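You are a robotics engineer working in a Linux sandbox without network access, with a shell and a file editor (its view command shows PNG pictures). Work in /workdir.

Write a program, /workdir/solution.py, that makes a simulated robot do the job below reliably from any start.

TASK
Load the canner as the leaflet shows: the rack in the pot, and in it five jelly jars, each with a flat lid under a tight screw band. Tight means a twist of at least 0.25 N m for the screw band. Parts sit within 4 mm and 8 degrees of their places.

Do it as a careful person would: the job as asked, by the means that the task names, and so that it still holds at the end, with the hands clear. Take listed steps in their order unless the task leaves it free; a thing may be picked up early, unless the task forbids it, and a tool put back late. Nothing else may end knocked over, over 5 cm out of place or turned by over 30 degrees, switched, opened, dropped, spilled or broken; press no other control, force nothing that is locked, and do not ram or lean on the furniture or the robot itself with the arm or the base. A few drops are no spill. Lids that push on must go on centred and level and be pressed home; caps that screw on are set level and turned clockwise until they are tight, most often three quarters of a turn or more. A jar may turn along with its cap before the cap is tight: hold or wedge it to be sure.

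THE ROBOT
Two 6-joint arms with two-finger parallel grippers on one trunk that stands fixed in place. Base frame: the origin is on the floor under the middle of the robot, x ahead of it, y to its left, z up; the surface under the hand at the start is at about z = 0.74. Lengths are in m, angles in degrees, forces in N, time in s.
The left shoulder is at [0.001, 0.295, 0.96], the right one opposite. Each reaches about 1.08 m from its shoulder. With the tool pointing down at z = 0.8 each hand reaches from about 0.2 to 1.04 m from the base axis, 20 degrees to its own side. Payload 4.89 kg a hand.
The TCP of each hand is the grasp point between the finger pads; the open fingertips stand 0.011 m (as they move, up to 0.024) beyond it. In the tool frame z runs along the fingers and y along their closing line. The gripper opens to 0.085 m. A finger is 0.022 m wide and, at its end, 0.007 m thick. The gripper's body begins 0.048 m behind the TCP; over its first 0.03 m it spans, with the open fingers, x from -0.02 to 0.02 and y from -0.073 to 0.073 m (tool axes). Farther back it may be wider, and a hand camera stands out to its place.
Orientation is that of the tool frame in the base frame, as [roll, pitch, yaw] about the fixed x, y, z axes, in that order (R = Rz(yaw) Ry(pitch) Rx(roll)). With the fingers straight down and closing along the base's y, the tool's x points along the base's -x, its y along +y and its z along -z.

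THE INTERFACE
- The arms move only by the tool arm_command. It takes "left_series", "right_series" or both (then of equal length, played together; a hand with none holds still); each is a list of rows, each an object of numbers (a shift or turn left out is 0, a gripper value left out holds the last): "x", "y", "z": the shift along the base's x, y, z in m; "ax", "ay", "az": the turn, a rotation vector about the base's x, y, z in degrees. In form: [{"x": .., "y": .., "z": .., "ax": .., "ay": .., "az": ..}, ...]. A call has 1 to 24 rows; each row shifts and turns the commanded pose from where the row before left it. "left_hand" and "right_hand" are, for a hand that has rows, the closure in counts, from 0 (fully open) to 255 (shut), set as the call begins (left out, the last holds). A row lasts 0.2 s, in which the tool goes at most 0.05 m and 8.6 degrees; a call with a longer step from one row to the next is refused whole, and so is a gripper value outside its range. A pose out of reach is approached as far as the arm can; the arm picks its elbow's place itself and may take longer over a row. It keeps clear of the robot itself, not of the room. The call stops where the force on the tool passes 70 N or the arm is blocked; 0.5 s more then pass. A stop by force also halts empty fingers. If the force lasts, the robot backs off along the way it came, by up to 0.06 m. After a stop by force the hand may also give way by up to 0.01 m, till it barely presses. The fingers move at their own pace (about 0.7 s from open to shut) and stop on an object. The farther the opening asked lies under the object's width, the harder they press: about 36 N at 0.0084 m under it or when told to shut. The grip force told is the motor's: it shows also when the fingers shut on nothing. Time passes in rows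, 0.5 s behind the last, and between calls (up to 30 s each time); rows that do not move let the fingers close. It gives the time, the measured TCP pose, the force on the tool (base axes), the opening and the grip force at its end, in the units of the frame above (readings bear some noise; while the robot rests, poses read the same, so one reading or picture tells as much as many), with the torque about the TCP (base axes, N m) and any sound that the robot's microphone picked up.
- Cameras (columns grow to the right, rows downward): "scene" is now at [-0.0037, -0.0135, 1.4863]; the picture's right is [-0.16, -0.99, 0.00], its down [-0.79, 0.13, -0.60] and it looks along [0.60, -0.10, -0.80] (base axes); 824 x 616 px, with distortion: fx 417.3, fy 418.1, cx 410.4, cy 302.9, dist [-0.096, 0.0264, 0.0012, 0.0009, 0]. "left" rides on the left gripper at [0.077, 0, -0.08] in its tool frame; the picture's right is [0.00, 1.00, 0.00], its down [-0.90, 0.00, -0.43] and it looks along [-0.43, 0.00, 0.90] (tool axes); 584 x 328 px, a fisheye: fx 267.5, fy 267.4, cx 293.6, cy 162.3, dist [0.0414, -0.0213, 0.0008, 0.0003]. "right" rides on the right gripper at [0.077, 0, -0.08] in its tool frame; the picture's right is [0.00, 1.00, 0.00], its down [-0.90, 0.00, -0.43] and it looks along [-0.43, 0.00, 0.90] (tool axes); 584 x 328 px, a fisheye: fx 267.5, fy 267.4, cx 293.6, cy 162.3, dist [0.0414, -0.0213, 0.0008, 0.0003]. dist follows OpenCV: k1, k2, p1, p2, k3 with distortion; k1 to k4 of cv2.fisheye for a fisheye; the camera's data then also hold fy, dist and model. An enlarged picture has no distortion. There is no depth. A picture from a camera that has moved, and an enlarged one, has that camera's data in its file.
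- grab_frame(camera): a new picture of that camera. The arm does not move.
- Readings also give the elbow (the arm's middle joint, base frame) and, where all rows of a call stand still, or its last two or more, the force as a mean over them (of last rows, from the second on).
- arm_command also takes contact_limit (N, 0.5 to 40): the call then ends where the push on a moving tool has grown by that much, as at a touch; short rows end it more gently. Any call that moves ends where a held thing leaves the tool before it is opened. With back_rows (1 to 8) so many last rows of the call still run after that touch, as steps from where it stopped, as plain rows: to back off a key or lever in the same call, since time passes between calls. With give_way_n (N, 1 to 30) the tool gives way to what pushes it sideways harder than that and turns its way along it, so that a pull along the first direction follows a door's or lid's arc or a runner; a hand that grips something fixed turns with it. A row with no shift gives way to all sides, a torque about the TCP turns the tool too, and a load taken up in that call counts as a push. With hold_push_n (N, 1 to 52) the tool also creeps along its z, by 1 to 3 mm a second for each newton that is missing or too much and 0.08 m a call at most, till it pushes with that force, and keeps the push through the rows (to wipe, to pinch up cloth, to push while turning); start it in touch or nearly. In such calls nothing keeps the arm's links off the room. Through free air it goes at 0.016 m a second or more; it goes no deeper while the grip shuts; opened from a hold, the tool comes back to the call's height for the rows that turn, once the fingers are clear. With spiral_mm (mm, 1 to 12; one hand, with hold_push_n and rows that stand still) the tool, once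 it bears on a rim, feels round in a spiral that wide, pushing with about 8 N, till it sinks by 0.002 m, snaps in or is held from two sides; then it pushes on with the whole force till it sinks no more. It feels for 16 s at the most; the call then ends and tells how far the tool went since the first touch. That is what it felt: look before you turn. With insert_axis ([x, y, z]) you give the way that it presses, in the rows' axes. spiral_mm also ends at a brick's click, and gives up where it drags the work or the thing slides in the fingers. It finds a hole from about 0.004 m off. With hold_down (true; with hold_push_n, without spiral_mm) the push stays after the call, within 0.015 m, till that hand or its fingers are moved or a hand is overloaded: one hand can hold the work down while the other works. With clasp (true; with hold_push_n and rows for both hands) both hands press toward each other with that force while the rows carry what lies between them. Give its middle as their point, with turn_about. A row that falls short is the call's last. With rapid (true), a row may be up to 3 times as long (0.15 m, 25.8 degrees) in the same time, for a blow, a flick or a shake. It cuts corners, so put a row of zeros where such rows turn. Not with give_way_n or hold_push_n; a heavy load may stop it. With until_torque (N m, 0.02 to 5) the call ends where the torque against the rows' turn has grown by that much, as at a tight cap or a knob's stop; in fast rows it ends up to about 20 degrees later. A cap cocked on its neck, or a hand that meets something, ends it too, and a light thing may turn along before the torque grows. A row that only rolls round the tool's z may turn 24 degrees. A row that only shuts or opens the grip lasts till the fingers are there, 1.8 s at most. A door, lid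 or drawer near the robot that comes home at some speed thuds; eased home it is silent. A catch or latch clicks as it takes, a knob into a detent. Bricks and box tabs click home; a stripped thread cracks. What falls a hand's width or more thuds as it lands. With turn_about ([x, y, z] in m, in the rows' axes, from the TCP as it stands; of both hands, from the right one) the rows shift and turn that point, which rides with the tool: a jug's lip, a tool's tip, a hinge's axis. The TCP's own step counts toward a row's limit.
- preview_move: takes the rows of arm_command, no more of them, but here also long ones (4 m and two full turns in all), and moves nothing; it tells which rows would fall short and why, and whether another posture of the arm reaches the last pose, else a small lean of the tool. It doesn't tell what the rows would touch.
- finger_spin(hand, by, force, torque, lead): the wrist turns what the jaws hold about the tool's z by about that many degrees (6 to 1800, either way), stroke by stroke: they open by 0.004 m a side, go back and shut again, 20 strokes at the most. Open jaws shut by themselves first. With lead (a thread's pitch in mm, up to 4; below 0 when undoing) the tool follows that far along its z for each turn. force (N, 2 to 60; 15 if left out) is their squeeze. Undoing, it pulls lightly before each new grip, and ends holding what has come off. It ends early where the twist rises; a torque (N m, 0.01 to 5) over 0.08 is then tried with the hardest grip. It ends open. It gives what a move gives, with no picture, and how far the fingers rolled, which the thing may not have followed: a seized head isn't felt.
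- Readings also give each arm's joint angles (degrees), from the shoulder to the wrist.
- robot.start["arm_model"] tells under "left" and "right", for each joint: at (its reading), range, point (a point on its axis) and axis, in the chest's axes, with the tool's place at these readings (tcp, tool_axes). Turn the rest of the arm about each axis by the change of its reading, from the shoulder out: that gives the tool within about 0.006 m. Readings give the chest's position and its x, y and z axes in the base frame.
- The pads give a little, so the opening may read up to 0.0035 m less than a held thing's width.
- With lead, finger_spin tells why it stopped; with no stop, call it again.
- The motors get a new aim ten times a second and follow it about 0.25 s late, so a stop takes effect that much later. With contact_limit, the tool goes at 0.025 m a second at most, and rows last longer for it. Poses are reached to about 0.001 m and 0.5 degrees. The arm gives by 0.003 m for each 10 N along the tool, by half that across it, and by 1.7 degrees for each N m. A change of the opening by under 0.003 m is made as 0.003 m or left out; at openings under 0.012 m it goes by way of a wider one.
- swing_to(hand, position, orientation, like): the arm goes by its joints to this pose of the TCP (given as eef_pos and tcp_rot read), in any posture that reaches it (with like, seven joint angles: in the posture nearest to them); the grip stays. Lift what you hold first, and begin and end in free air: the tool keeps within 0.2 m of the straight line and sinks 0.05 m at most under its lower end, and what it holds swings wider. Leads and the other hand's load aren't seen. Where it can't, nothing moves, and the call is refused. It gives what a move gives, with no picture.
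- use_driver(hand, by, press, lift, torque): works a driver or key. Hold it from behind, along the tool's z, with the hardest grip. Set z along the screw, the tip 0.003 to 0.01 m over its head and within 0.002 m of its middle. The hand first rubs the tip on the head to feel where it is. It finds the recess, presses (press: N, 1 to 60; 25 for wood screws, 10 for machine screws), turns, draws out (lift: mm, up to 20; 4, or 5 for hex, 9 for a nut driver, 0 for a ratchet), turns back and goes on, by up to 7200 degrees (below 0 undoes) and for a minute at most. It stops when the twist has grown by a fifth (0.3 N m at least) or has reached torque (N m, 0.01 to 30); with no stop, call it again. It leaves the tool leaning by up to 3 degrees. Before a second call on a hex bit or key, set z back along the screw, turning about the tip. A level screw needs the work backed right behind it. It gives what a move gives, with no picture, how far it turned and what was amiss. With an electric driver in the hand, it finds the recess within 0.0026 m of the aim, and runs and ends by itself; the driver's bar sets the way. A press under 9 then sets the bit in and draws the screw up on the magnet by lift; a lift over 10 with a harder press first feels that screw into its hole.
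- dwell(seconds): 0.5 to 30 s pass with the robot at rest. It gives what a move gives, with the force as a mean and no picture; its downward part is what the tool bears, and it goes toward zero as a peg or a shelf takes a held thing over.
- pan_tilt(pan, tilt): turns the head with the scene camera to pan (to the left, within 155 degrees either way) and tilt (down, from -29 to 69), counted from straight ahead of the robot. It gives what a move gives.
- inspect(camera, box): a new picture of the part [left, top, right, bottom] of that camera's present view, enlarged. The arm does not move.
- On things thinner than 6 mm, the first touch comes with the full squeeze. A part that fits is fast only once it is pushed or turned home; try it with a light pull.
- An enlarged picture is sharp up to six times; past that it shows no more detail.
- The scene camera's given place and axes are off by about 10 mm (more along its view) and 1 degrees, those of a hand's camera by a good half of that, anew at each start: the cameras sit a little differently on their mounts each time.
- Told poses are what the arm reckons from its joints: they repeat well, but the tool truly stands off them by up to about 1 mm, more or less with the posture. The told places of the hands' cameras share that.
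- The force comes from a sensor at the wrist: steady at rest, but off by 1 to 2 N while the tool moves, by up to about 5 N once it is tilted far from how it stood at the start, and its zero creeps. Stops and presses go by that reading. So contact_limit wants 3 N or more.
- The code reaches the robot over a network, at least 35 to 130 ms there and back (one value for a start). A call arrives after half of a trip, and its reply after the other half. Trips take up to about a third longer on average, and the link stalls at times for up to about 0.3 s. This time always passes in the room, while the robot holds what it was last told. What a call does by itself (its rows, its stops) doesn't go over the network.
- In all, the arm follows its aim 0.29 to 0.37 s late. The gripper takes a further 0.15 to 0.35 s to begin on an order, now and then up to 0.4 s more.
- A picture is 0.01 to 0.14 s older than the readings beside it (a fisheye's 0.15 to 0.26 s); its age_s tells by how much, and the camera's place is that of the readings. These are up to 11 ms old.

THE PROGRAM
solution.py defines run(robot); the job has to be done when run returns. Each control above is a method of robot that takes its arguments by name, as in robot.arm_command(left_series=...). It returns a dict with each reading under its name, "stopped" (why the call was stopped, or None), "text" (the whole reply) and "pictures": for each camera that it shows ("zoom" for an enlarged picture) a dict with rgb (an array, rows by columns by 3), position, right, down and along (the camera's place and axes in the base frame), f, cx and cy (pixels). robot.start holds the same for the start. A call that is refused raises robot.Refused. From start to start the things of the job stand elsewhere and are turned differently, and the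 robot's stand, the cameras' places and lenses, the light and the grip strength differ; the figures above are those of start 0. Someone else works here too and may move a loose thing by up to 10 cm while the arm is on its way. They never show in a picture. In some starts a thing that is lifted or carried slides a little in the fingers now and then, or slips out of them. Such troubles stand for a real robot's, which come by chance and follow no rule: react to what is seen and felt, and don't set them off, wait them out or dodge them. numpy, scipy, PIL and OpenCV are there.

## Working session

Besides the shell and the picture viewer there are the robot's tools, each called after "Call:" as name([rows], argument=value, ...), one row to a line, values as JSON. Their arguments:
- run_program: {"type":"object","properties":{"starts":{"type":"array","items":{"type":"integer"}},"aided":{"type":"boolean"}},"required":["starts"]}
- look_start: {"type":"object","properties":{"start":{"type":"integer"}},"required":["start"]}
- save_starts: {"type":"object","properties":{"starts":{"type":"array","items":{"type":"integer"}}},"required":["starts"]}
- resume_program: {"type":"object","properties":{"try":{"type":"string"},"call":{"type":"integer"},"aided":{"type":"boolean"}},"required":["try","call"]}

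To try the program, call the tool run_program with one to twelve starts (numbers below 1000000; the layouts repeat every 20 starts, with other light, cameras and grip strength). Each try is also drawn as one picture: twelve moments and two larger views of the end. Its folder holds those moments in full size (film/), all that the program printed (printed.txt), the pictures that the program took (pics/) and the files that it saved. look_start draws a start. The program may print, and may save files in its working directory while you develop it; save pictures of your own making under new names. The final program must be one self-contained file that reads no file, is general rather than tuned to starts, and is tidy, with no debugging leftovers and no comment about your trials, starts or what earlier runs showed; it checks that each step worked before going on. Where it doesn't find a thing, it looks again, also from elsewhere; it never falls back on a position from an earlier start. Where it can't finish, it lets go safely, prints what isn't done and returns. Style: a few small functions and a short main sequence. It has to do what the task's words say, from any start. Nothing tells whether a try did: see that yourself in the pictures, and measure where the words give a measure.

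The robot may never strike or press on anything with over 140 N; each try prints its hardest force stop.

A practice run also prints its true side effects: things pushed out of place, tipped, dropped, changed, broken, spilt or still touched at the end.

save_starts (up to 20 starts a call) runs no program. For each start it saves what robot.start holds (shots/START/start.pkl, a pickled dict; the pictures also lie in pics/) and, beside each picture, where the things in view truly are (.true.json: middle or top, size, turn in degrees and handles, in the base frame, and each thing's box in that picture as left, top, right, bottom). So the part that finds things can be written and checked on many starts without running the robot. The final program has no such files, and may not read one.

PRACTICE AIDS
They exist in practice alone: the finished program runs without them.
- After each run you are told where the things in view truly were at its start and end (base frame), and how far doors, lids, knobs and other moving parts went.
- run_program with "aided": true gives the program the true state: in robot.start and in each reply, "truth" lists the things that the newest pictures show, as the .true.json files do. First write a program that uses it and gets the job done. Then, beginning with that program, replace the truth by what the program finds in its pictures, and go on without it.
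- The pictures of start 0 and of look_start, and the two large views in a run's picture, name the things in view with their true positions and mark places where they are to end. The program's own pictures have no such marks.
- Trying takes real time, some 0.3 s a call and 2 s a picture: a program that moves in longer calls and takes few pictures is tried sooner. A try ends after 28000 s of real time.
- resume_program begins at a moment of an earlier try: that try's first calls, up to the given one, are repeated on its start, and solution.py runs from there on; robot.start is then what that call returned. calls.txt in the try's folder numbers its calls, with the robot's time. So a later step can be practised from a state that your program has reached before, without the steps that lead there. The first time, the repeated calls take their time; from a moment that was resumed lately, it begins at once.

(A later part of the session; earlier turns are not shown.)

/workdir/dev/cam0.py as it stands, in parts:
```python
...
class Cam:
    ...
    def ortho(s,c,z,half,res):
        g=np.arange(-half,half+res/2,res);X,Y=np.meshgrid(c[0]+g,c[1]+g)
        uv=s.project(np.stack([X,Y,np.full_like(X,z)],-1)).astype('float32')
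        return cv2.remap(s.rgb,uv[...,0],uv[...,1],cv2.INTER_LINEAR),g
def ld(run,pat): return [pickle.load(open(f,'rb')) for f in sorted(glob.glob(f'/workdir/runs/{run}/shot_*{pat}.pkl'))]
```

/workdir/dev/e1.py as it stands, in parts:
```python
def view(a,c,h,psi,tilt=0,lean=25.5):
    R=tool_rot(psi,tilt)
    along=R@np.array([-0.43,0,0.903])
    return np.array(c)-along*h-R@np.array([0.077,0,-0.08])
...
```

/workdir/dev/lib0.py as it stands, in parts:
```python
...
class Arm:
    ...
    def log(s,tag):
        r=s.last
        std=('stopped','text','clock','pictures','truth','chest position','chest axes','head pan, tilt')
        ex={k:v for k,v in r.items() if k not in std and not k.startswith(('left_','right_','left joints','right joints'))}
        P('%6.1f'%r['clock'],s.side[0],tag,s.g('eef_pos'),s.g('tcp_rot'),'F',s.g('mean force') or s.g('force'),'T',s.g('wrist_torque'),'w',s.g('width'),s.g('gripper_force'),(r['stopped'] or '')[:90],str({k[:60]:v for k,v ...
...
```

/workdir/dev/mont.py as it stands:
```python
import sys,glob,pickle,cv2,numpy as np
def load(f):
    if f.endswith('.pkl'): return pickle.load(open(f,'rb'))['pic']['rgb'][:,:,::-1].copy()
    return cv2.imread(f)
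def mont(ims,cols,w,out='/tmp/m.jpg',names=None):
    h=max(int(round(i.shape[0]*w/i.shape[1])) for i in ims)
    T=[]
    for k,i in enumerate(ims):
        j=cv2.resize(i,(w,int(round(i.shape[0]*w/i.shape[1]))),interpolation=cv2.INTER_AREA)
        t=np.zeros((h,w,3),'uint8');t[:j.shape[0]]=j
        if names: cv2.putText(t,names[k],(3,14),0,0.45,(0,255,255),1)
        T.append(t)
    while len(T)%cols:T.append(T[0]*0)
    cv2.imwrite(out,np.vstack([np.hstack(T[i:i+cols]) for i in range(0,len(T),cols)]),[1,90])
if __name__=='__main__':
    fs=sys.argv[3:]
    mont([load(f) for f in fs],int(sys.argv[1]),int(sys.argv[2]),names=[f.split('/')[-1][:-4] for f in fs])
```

View /tmp/m.jpg

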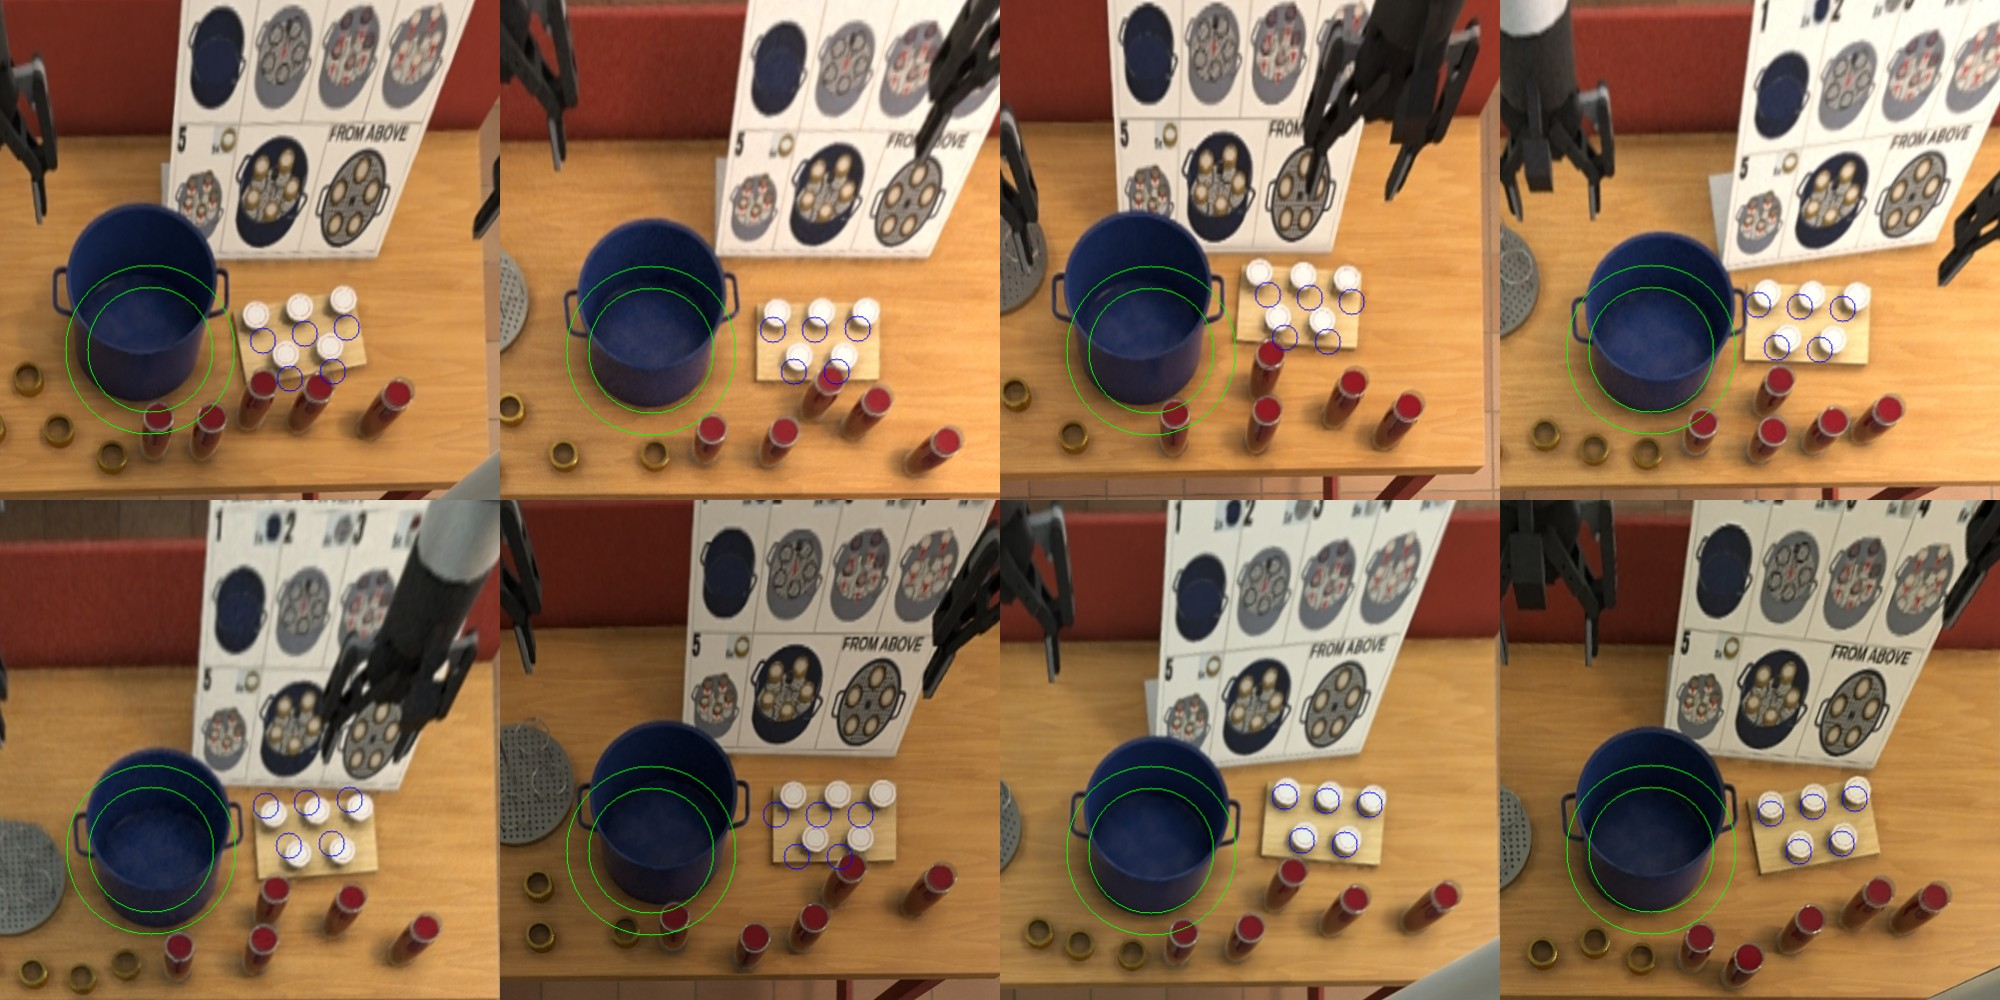

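```bash
cd /workdir/dev; cat > g5.py <<'E'
from cam0 import *
from mont import mont
ims=[]
for s in [4,5,15]:
    st=pickle.load(open(f'/workdir/shots/{s}/start.pkl','rb'))
    cam=Cam(st['pictures']['scene'])
    im,g=cam.ortho(np.array([0.75,-0.05]),0.756,0.7,0.002)
    im=np.rot90(im[::-1],1)[150:520].copy()
    L=np.log(im.astype('float32')+10)
    ims.append(im[...,::-1])
    for w,k,o in [((-1,1,0),250,200),((-1,1.5,-0.5),300,128),]:
        ims.append(cv2.cvtColor(np.clip(L@np.array(w,'float32')*k+o,0,255).astype('uint8'),cv2.COLOR_GRAY2BGR))
mont(ims,3,660)
E
python3 g5.py; python3 - <<'E'
import sys;sys.path.insert(0,'/workdir/dev')
from cam0 import *
from mont import mont
import os
print(sorted(os.listdir('/workdir/runs/004_start3')))
ims=[ld('005_start0',t)[0]['pic']['rgb'][...,::-1] for t in ('jarpre','jarheld','jardone','bandpre','bandheld','bandin')]
mont(ims,3,660,'/tmp/m2.jpg')
E
```

```text
['calls.txt', 'film', 'film.png', 'pics', 'printed.txt', 'shot_001_rack.pkl', 'shot_002_rackz.pkl', 'shot_003_rack.pkl', 'shot_004_rackz.pkl', 'shot_005_rack.pkl', 'shot_006_rackz.pkl', 'shot_007_rack.pkl', 'shot_008_rackz.pkl', 'shot_009_band.pkl', 'shot_010_bandz.pkl', 'shot_011_lids.pkl', 'shot_012_lidsz.pkl', 'shot_013_lids.pkl', 'shot_014_lidsz.pkl', 'shot_015_lids.pkl', 'shot_016_lidsz.pkl', 'shot_017_lids.pkl', 'shot_018_lidsz.pkl', 'shot_019_pot.pkl', 'shot_020_potz.pkl', 'shot_021_jar.pkl', 'shot_022_jarz.pkl', 'shot_023_jars.pkl', 'shot_024_jarsz.pkl', 'solution.py']
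```

View /tmp/m.jpg

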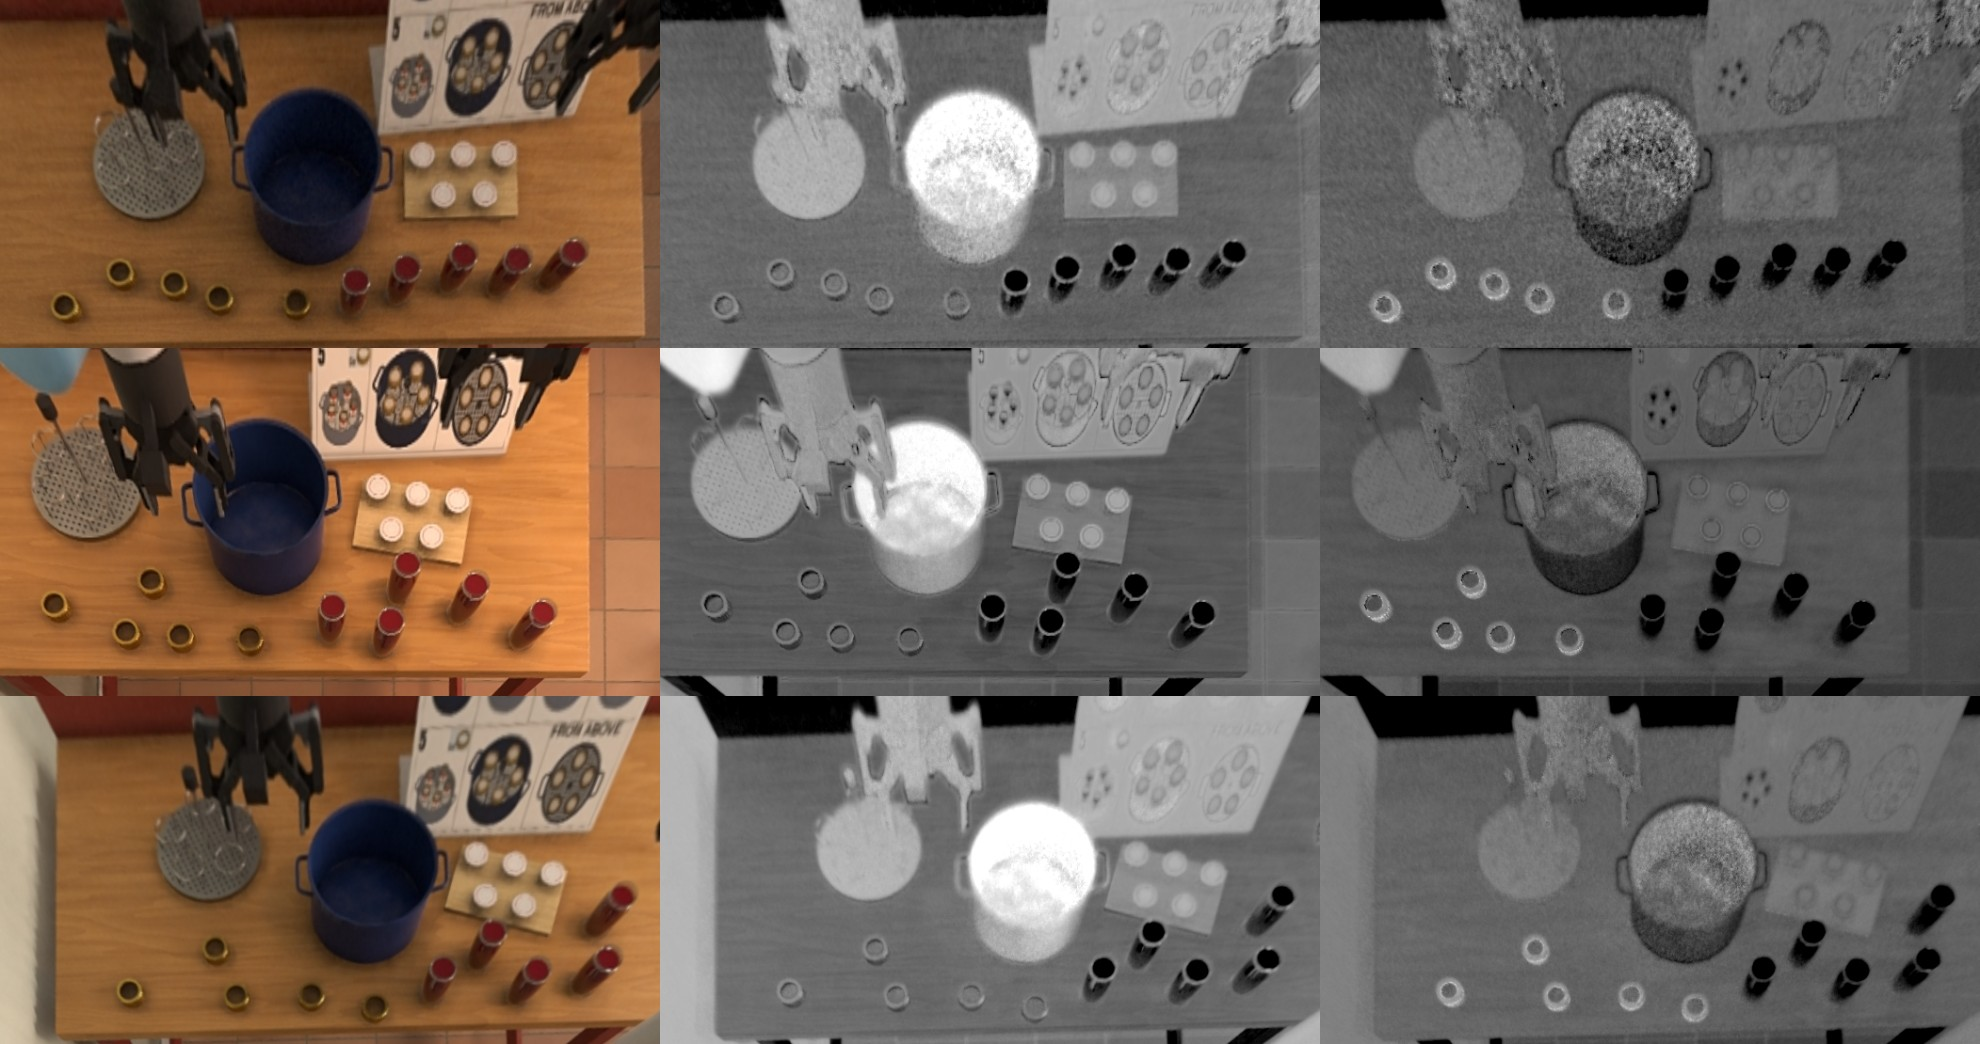

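View /tmp/m2.jpg

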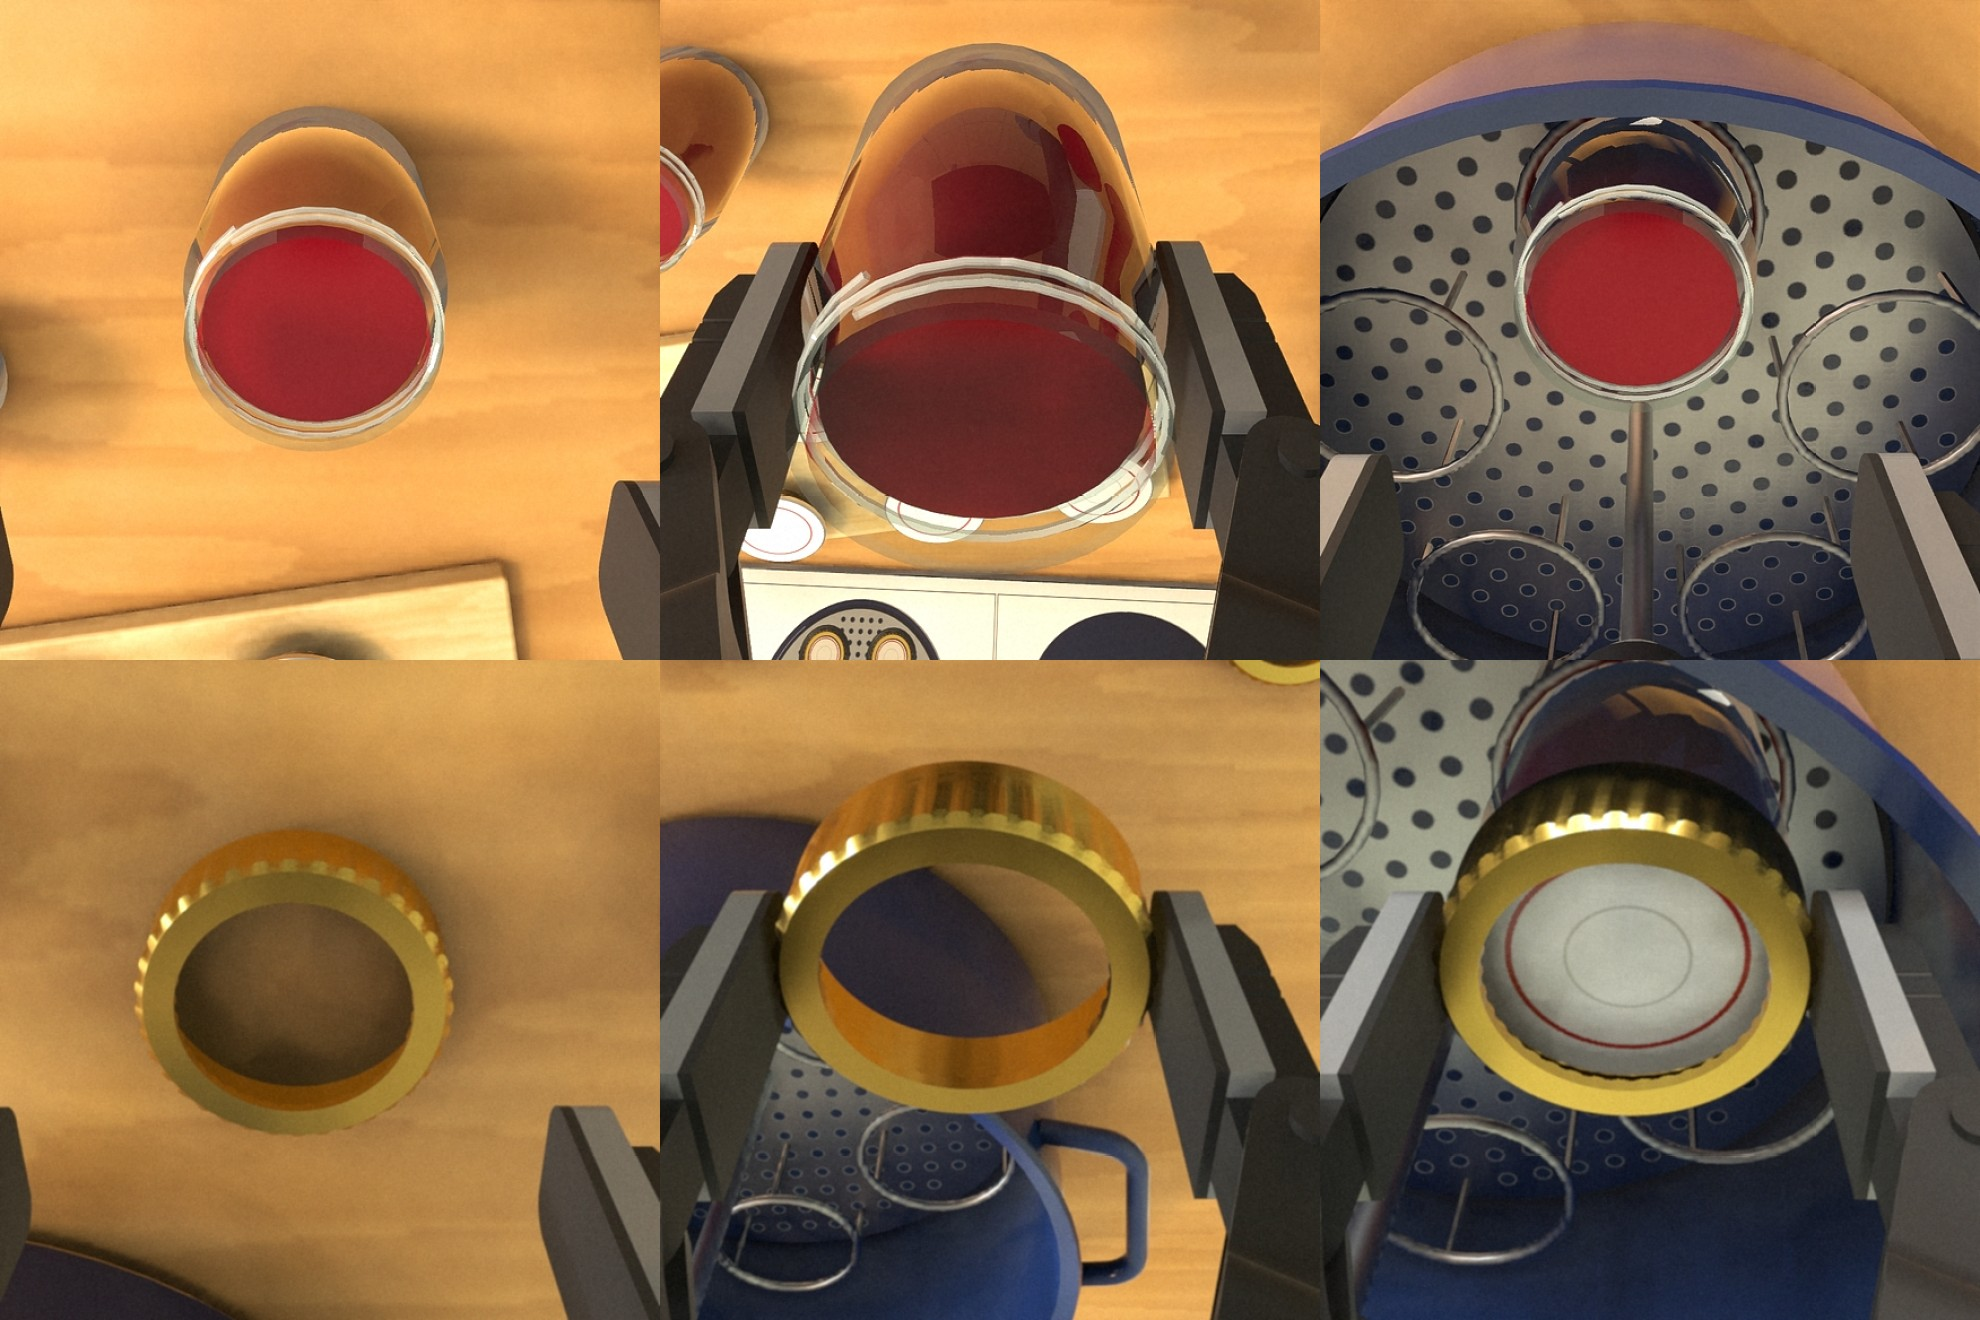

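```bash
mkdir -p /workdir/dev/src; cd /workdir/dev; cat > src/a_head.py <<'E'
"""Load the canner: rack into the pot, five jars into its rings, a lid and a tight band on each."""
import math
from collections import namedtuple

import cv2
import numpy as np
from scipy import ndimage
from scipy.optimize import least_squares
from scipy.spatial.transform import Rotation

TABLE = 0.74
UP = np.array([0.0, 0.0, 1.0])
E
cat > src/b_vision.py <<'E'


# ---------------------------------------------------------------- seeing

class View:
    """A picture with its camera's geometry; mount corrects the camera's told pose."""

    def __init__(self, picture, mount=np.zeros(6)):
        told = Rotation.from_matrix(np.column_stack([picture[k] for k in ('right', 'down', 'along')]))
        self.picture = picture
        self.origin = np.array(picture['position']) + told.apply(mount[:3])
        self.axes = (told * Rotation.from_rotvec(mount[3:])).as_matrix()
        self.focal = np.array([picture['f'], picture.get('fy', picture['f'])])
        self.middle = np.array([picture['cx'], picture['cy']])

    def project(self, points):
        local = (points - self.origin) @ self.axes
        x, y = np.moveaxis(local[..., :2] / np.maximum(local[..., 2:], 1e-3), -1, 0)
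        r2, k = x * x + y * y + 1e-12, self.picture.get('dist')
        if self.picture.get('model') == 'fisheye':
            angle = np.arctan(np.sqrt(r2))
            gain = angle * np.polyval([*k[3::-1], 1], angle ** 2) / np.sqrt(r2)
            x, y = x * gain, y * gain
        elif self.picture.get('model'):
            gain = np.polyval([k[4], k[1], k[0], 1], np.minimum(r2, 2.5))
            x, y = (x * gain + 2 * k[2] * x * y + k[3] * (r2 + 2 * x * x),
                    y * gain + 2 * k[3] * x * y + k[2] * (r2 + 2 * y * y))
        return np.stack([x, y], -1) * self.focal + self.middle

    def colours(self, points):
        """Log colours at a 2-D array of points, NaN outside the picture."""
        logs = np.log(self.picture['rgb'].astype(np.float32) + 10)
        return cv2.remap(logs, self.project(points).astype(np.float32), None, cv2.INTER_LINEAR,
                         borderValue=[math.nan] * 3)

    def from_above(self, middle, z, half, step):
        """The level plane z as a map: its points and their log colours."""
        ticks = np.arange(-half, half + step / 2, step)
        points = np.stack(np.broadcast_arrays(middle[0] + ticks[:, None], middle[1] + ticks, z), -1)
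        return points, self.colours(points)


def heading(degrees):
    angle = np.radians(degrees)
    return np.stack([np.cos(angle), np.sin(angle), 0 * angle], -1)


def spot(view, kind, middle, half, z=None):
    """Rough places of things of a kind: circles whose colour stands out on most sides, best first."""
    step = kind.outside / 16
    points, colours = view.from_above(middle, kind.z if z is None else z, half + kind.outside, step)
    shade = cv2.GaussianBlur(colours @ np.float32(kind.tint), (5, 5), 1)
    shade = np.pad(shade, 16, constant_values=math.nan)

    def shifted(offset):
        i, j = 16 + np.rint(offset[:2] / step).astype(int)
        return shade[i:i + len(points), j:j + len(points)]

    contrast = np.nan_to_num([shifted(way * kind.inside) - shifted(way * kind.outside)
                              for way in heading(np.arange(0, 360, 15))], nan=-1)
    score = np.sort(contrast, 0)[kind.hidden:kind.hidden + 8].mean(0)
    peaks = (score == ndimage.maximum_filter(score, 25)) & (score > kind.contrast)
    return [(p,s) for p,s in zip(points[peaks][np.argsort(-score[peaks])],np.sort(score[peaks])[::-1])]
E
cat > t1.py <<'E'
import pickle,json,glob,time,sys
exec(open('src/a_head.py').read()+open('src/b_vision.py').read())
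Kind=namedtuple('Kind','name z tint inside outside hidden contrast')
K=[Kind('jelly jar',0.812,(1,-1,0),0.016,0.030,2,0.05),
   Kind('flat lid',0.764,(-0.5,0,1),0.014,0.033,2,0.05),
   Kind('screw band',0.756,(-1,1.5,-0.5),0.025,0.040,2,0.02),
   Kind('canner pot',0.841,(-1,0,1),0.11,0.145,8,0.05),
   Kind('jar rack',0.750,(-0.5,0,0.5),0.105,0.135,4,0.05)]
D=[]
for s in range(20):
    st=pickle.load(open(f'/workdir/shots/{s}/start.pkl','rb'))
    T=json.load(open(f'/workdir/shots/{s}/pics/000_scene.true.json'))['things']
    D.append((s,View(st['pictures']['scene']),T))
for k in K:
    print(k.name);t0=time.time()
    for s,v,T in D:
        r=spot(v,k,(0.7,-0.05),0.7)
        tt=np.array([t['centre'][:2] for t in T if t['name']==k.name]).reshape(-1,2)
        good=[];bad=[]
        for p,sc in r:
            if not(0.25<p[0]<1.1): continue
            (good if len(tt) and np.linalg.norm(tt-p[:2],axis=1).min()<0.055 else bad).append((round(float(sc),2),np.round(p[:2],2).tolist()))
        print('  ',s,len(tt),[g[0] for g in good],bad[:3])
    print((time.time()-t0)/20)
E
python3 t1.py
```

```text
jelly jar
   0 5 [1.01, 0.77, 0.77, 0.69, 0.65] [(0.24, [1.08, 0.2]), (0.17, [0.25, -0.4]), (0.17, [1.01, 0.15])]
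   1 5 [0.89, 0.86, 0.86, 0.84, 0.78] [(0.18, [0.3, 0.31]), (0.17, [0.65, -0.19]), (0.16, [1.03, 0.39])]
   2 5 [0.99, 0.96, 0.92, 0.88, 0.87] [(0.16, [0.49, -0.44]), (0.14, [0.58, -0.43]), (0.12, [0.3, 0.36])]
   3 5 [0.86, 0.8, 0.8, 0.79, 0.78, 0.06] [(0.19, [1.0, -0.6]), (0.19, [1.0, 0.51]), (0.15, [0.5, -0.33])]
   4 5 [0.68, 0.66, 0.63, 0.6, 0.55, 0.16, 0.13, 0.13, 0.11, 0.1] [(0.12, [0.36, -0.35]), (0.12, [0.91, 0.33]), (0.11, [0.36, 0.45])]
   5 5 [0.8, 0.8, 0.79, 0.75, 0.7] [(0.18, [0.4, 0.39]), (0.17, [0.26, 0.35]), (0.17, [0.59, -0.19])]
   6 5 [0.74, 0.74, 0.69, 0.67, 0.65, 0.16, 0.13, 0.12, 0.12, 0.12] [(0.18, [0.26, 0.32]), (0.18, [1.09, 0.53]), (0.15, [0.26, -0.3])]
   7 5 [0.8, 0.76, 0.75, 0.72, 0.71, 0.16, 0.1] [(0.17, [0.97, -0.54]), (0.16, [0.41, 0.38]), (0.16, [0.27, 0.35])]
   8 5 [0.89, 0.86, 0.85, 0.81, 0.77, 0.18, 0.14, 0.1] [(0.18, [1.0, 0.27]), (0.15, [0.99, 0.46]), (0.11, [0.32, 0.43])]
   9 5 [0.84, 0.83, 0.81, 0.74, 0.73, 0.14, 0.13, 0.11] [(0.16, [0.27, 0.28]), (0.15, [0.41, -0.37]), (0.15, [0.27, -0.34])]
   10 5 [0.92, 0.92, 0.91, 0.91, 0.85] [(0.19, [1.03, 0.62]), (0.14, [0.25, 0.37]), (0.13, [0.4, -0.41])]
   11 5 [0.78, 0.76, 0.76, 0.73, 0.72, 0.18, 0.14, 0.14, 0.06] [(0.14, [0.32, -0.39]), (0.13, [1.01, -0.69]), (0.1, [0.31, 0.38])]
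   12 5 [0.96, 0.95, 0.95, 0.92, 0.89, 0.15, 0.12, 0.11] [(0.18, [0.29, 0.33]), (0.16, [0.3, -0.29]), (0.13, [0.44, 0.36])]
   13 5 [0.87, 0.86, 0.85, 0.84, 0.82, 0.14, 0.14, 0.14, 0.1] [(0.17, [0.26, 0.28]), (0.15, [0.41, -0.37]), (0.14, [0.29, -0.36])]
   14 5 [0.94, 0.94, 0.93, 0.89, 0.89, 0.14, 0.11, 0.1] [(0.2, [0.93, 0.21]), (0.18, [0.96, -0.71]), (0.15, [0.26, -0.39])]
   15 5 [0.74, 0.73, 0.67, 0.62, 0.59] [(0.19, [0.55, -0.34]), (0.15, [0.39, -0.41]), (0.14, [1.05, -0.69])]
   16 5 [0.95, 0.93, 0.92, 0.9, 0.87, 0.15, 0.14, 0.12] [(0.18, [1.01, 0.14]), (0.17, [0.33, -0.51]), (0.17, [1.01, -0.06])]
   17 5 [0.81, 0.81, 0.73, 0.14, 0.14, 0.12, 0.12] [(0.16, [0.29, 0.28]), (0.13, [0.29, -0.34]), (0.13, [0.45, -0.37])]
   18 5 [0.84, 0.79, 0.79, 0.75, 0.75] [(0.27, [1.09, 0.27]), (0.24, [1.05, 0.27]), (0.24, [1.08, 0.08])]
   19 5 [0.78, 0.77, 0.75, 0.71, 0.65, 0.21] [(0.16, [0.54, -0.35]), (0.13, [0.37, 0.49]), (0.13, [0.43, -0.33])]
0.16558830738067626
flat lid
   0 5 [0.71, 0.61, 0.6, 0.49, 0.48] [(0.61, [0.28, 0.33]), (0.39, [0.27, -0.46]), (0.28, [1.03, 0.19])]
   1 5 [0.68, 0.62, 0.6, 0.46, 0.45, 0.06] [(0.45, [0.98, -0.28]), (0.42, [0.97, -0.36]), (0.4, [0.97, -0.43])]
   2 5 [0.7, 0.64, 0.6, 0.49, 0.49] [(0.3, [1.07, 0.57]), (0.29, [0.33, 0.46]), (0.25, [0.32, -0.36])]
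   3 5 [0.62, 0.58, 0.57, 0.46, 0.44, 0.11, 0.08, 0.08] [(0.24, [1.08, -0.6]), (0.24, [0.94, -0.46]), (0.22, [0.82, -0.46])]
   4 5 [0.62, 0.62, 0.57, 0.48, 0.46] [(0.29, [0.92, -0.56]), (0.28, [0.39, 0.44]), (0.23, [1.09, 0.17])]
   5 5 [0.72, 0.7, 0.6, 0.49, 0.48] [(0.38, [0.85, 0.22]), (0.24, [0.37, -0.33]), (0.2, [0.99, 0.23])]
   6 5 [0.73, 0.62, 0.61, 0.47, 0.46] [(0.22, [0.37, 0.4]), (0.21, [0.37, -0.38]), (0.2, [0.43, 0.47])]
   7 5 [0.63, 0.62, 0.58, 0.46, 0.44] [(0.52, [0.92, -0.36]), (0.23, [0.37, -0.34]), (0.2, [0.38, 0.44])]
   8 5 [0.71, 0.61, 0.6, 0.48, 0.46, 0.09, 0.07] [(0.25, [0.34, -0.41]), (0.24, [0.33, 0.38]), (0.19, [1.04, 0.43])]
   9 5 [0.71, 0.6, 0.59, 0.46, 0.45, 0.06] [(0.37, [0.95, -0.52]), (0.25, [0.39, 0.36]), (0.24, [0.38, -0.42])]
   10 5 [0.72, 0.58, 0.56, 0.47, 0.45] [(0.44, [0.28, -0.35]), (0.29, [0.27, 0.42]), (0.29, [1.02, -0.48])]
   11 5 [0.67, 0.59, 0.58, 0.46, 0.44] [(0.27, [1.08, 0.32]), (0.26, [0.33, 0.34]), (0.22, [1.08, 0.13])]
   12 5 [0.7, 0.65, 0.59, 0.48, 0.47, 0.09, 0.06] [(0.24, [0.42, -0.36]), (0.23, [0.41, 0.42]), (0.16, [0.48, 0.49])]
   13 5 [0.72, 0.59, 0.58, 0.47, 0.44, 0.06] [(0.33, [0.27, -0.36]), (0.24, [0.38, -0.42]), (0.23, [0.38, 0.36])]
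   14 5 [0.63, 0.55, 0.53, 0.41, 0.41, 0.1] [(0.41, [0.28, 0.34]), (0.4, [0.28, -0.46]), (0.28, [1.08, 0.02])]
   15 5 [0.63, 0.62, 0.55, 0.46, 0.46, 0.12, 0.05] [(0.31, [0.36, 0.3]), (0.23, [1.1, 0.23]), (0.21, [0.4, 0.34])]
   16 5 [0.62, 0.57, 0.53, 0.44, 0.42] [(0.28, [0.33, 0.35]), (0.19, [0.32, -0.43]), (0.18, [0.88, -0.57])]
   17 5 [0.68, 0.58, 0.55, 0.46, 0.43] [(0.25, [0.4, -0.42]), (0.23, [0.42, 0.36]), (0.21, [1.07, 0.19])]
   18 5 [0.7, 0.59, 0.56, 0.47, 0.43] [(0.35, [0.32, 0.31]), (0.24, [0.26, -0.37]), (0.16, [1.09, -0.15])]
   19 5 [0.72, 0.6, 0.57, 0.47, 0.46, 0.2] [(0.22, [0.35, 0.42]), (0.22, [0.33, -0.36]), (0.19, [0.39, 0.47])]
0.12999790906906128
screw band
   0 4 [0.16, 0.15, 0.14, 0.13] [(0.17, [0.4, 0.26]), (0.09, [1.1, -0.01]), (0.04, [0.8, -0.15])]
   1 4 [0.17, 0.16, 0.16, 0.12] [(0.17, [0.62, 0.43]), (0.05, [0.45, 0.41]), (0.04, [0.9, -0.11])]
   2 4 [0.19, 0.18, 0.16, 0.15] [(0.17, [0.41, 0.5]), (0.04, [0.32, 0.43]), (0.03, [0.69, -0.01])]
   3 4 [0.17, 0.16, 0.13, 0.11] [(0.16, [0.49, 0.53]), (0.07, [0.34, 0.4]), (0.04, [0.85, -0.02])]
   4 4 [0.16, 0.15, 0.15, 0.12] [(0.16, [0.5, 0.51]), (0.06, [0.37, 0.39]), (0.04, [0.79, 0.11])]
   5 4 [0.14, 0.14, 0.12, 0.11] [(0.14, [0.6, 0.53]), (0.05, [0.4, 0.45]), (0.03, [0.84, -0.04])]
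   6 4 [0.18, 0.16, 0.15, 0.15] [(0.16, [0.58, 0.47]), (0.05, [0.39, 0.42]), (0.04, [0.84, -0.07])]
   7 4 [0.18, 0.16, 0.15, 0.13] [(0.16, [0.65, 0.4]), (0.06, [0.4, 0.45]), (0.06, [0.77, 0.01])]
   8 4 [0.18, 0.14, 0.14, 0.12] [(0.14, [0.51, 0.48]), (0.04, [0.34, 0.39]), (0.03, [0.75, 0.08])]
   9 4 [0.17, 0.16, 0.15, 0.12] [(0.18, [0.59, 0.34]), (0.06, [0.41, 0.37]), (0.04, [0.97, -0.09])]
   10 4 [0.18, 0.17, 0.16, 0.14] [(0.17, [0.46, 0.56]), (0.05, [1.01, 0.41]), (0.03, [0.99, 0.62])]
   11 4 [0.19, 0.18, 0.15, 0.12] [(0.17, [0.54, 0.22]), (0.04, [0.75, -0.07]), (0.03, [0.72, 0.07])]
   12 4 [0.17, 0.16, 0.15, 0.14] [(0.15, [0.64, 0.56]), (0.05, [0.43, 0.43]), (0.03, [0.46, -0.38])]
   13 4 [0.16, 0.16, 0.15, 0.13] [(0.18, [0.5, 0.37]), (0.04, [0.4, 0.37]), (0.04, [0.26, -0.36])]
   14 4 [0.16, 0.13, 0.13, 0.11] [(0.18, [0.4, 0.43]), (0.09, [1.07, 0.03]), (0.09, [1.06, 0.25])]
   15 4 [0.15, 0.14, 0.13, 0.12] [(0.16, [0.52, 0.37]), (0.06, [0.38, 0.31]), (0.04, [0.38, -0.48])]
   16 4 [0.17, 0.15, 0.14, 0.13] [(0.18, [0.46, 0.39]), (0.03, [0.79, -0.17]), (0.03, [1.05, 0.1])]
   17 4 [0.17, 0.16, 0.14, 0.12] [(0.18, [0.63, 0.38]), (0.05, [0.44, 0.37]), (0.04, [0.43, -0.44])]
   18 4 [0.16, 0.14, 0.14, 0.12] [(0.18, [0.43, 0.34]), (0.08, [1.08, 0.21]), (0.05, [1.08, 0.07])]
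   19 4 [0.17, 0.14, 0.13, 0.12] [(0.15, [0.6, 0.59]), (0.06, [0.37, 0.43]), (0.03, [0.77, -0.02])]
0.08992583751678467
canner pot
   0 1 [1.19] [(0.31, [0.56, 0.24]), (0.18, [1.08, 0.13]), (0.15, [0.63, -0.37])]
   1 1 [1.35] [(0.26, [0.82, 0.29]), (0.25, [1.02, 0.3]), (0.24, [0.98, -0.23])]
   2 1 [1.34] [(0.26, [0.81, -0.23]), (0.25, [0.6, 0.37]), (0.18, [0.63, -0.22])]
   3 1 [1.21] [(0.28, [0.93, 0.38]), (0.18, [0.56, 0.28]), (0.13, [0.68, -0.32])]
   4 1 [1.18] [(0.25, [0.89, 0.24]), (0.25, [0.73, 0.32]), (0.21, [0.9, -0.25])]
   5 1 [0.98] [(0.37, [0.79, 0.39]), (0.32, [1.1, 0.52]), (0.18, [0.93, -0.12])]
   6 1 [1.31] [(0.28, [1.1, 0.5]), (0.2, [0.9, -0.24]), (0.18, [0.72, 0.36])]
   7 1 [1.09] [(0.17, [0.82, 0.42]), (0.16, [0.75, -0.24]), (0.12, [0.98, -0.46])]
   8 1 [1.15] [(0.19, [1.01, 0.32]), (0.18, [0.69, 0.26]), (0.14, [0.68, -0.32])]
   9 1 [1.18] [(0.21, [0.75, 0.27]), (0.14, [0.93, -0.37]), (0.13, [0.66, -0.34])]
   10 1 [1.34] [(0.29, [0.77, -0.12]), (0.19, [0.88, 0.44]), (0.17, [0.56, 0.33])]
   11 1 [1.21] [(0.26, [0.86, -0.28]), (0.22, [0.67, 0.28]), (0.15, [0.55, -0.34])]
   12 1 [1.09] [(0.31, [0.88, 0.31]), (0.13, [0.82, -0.22]), (0.12, [0.97, -0.22])]
   13 1 [1.16] [(0.33, [1.07, 0.21]), (0.22, [0.77, 0.31]), (0.15, [1.01, -0.77])]
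   14 1 [1.21] [(0.38, [0.91, 0.12]), (0.24, [0.66, 0.22]), (0.22, [0.78, -0.3])]
   15 1 [1.03] [(0.22, [0.91, 0.08]), (0.21, [0.76, 0.17]), (0.14, [0.71, -0.38])]
   16 1 [1.26] [(0.24, [0.85, -0.27]), (0.24, [0.66, 0.28]), (0.24, [0.95, 0.07])]
   17 1 [1.2] [(0.33, [0.82, 0.35]), (0.15, [0.83, -0.34]), (0.14, [1.0, -0.23])]
   18 1 [1.16] [(0.19, [0.6, 0.26]), (0.19, [1.07, 0.2]), (0.14, [0.82, -0.39])]
   19 1 [1.17] [(0.29, [1.1, 0.43]), (0.19, [0.72, 0.34]), (0.12, [0.72, -0.25])]
0.007671320438385009
jar rack
   0 1 [0.29] [(0.12, [0.59, -0.1]), (0.07, [0.75, -0.1])]
   1 1 [0.29] [(0.17, [0.8, 0.02]), (0.08, [0.97, 0.04])]
   2 1 [0.33] [(0.12, [0.61, 0.03]), (0.07, [0.76, 0.04])]
   3 1 [0.27] [(0.11, [0.74, -0.01])]
   4 1 [0.26] [(0.17, [0.71, -0.01]), (0.08, [0.87, 0.0])]
   5 1 [0.21] [(0.19, [0.73, 0.09]), (0.13, [0.88, 0.06])]
   6 1 [0.28] [(0.15, [0.73, 0.05]), (0.08, [0.91, 0.09])]
   7 1 [0.27] [(0.15, [0.74, 0.09]), (0.1, [0.86, 0.1])]
   8 1 [0.26] [(0.14, [0.63, -0.02]), (0.07, [0.77, -0.06])]
   9 1 [0.29] [(0.13, [0.76, -0.06]), (0.08, [0.93, -0.05])]
   10 1 [0.25] [(0.1, [0.66, 0.13]), (0.07, [0.92, 0.46]), (0.05, [0.59, -0.28])]
   11 1 [0.27] [(0.13, [0.66, -0.05]), (0.08, [0.82, -0.05])]
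   12 1 [0.15] [(0.15, [0.77, 0.03]), (0.08, [0.89, -0.29]), (0.07, [0.94, 0.03])]
   13 1 [0.29] [(0.16, [0.77, -0.06]), (0.06, [0.94, -0.05]), (0.05, [0.76, -0.37])]
   14 1 [0.28] [(0.1, [0.57, -0.08]), (0.07, [0.7, -0.12]), (0.05, [1.05, 0.17])]
   15 1 [] [(0.22, [0.84, 0.21]), (0.17, [0.8, -0.14]), (0.14, [0.69, -0.13])]
   16 1 [0.29] [(0.11, [0.62, -0.08]), (0.08, [0.79, -0.08])]
   17 1 [0.2] [(0.16, [0.79, -0.05]), (0.07, [0.98, -0.05])]
   18 1 [0.29] [(0.11, [0.61, -0.11]), (0.07, [0.74, -0.14]), (0.07, [0.65, -0.45])]
   19 1 [0.27] [(0.13, [0.69, 0.02]), (0.07, [0.86, 0.03]), (0.06, [0.73, -0.31])]
0.008616113662719726
```

```bash
cd /workdir; grep -E "aim|fix| go |touch" runs/005_start0/printed.txt | cut -c1-120 | sed -n 1,75p; tail -5 runs/005_start0/calls.txt | cut -c1-300
```

```text
85 101.2 s inspect
86 102.5 s arm_command
87 103.6 s arm_command
88 106.1 s arm_command
89 106.3 s inspect
```

```bash
cd /workdir; cut -c1-125 runs/005_start0/printed.txt | sed -n 1,90p
```

```text
(no output)
```

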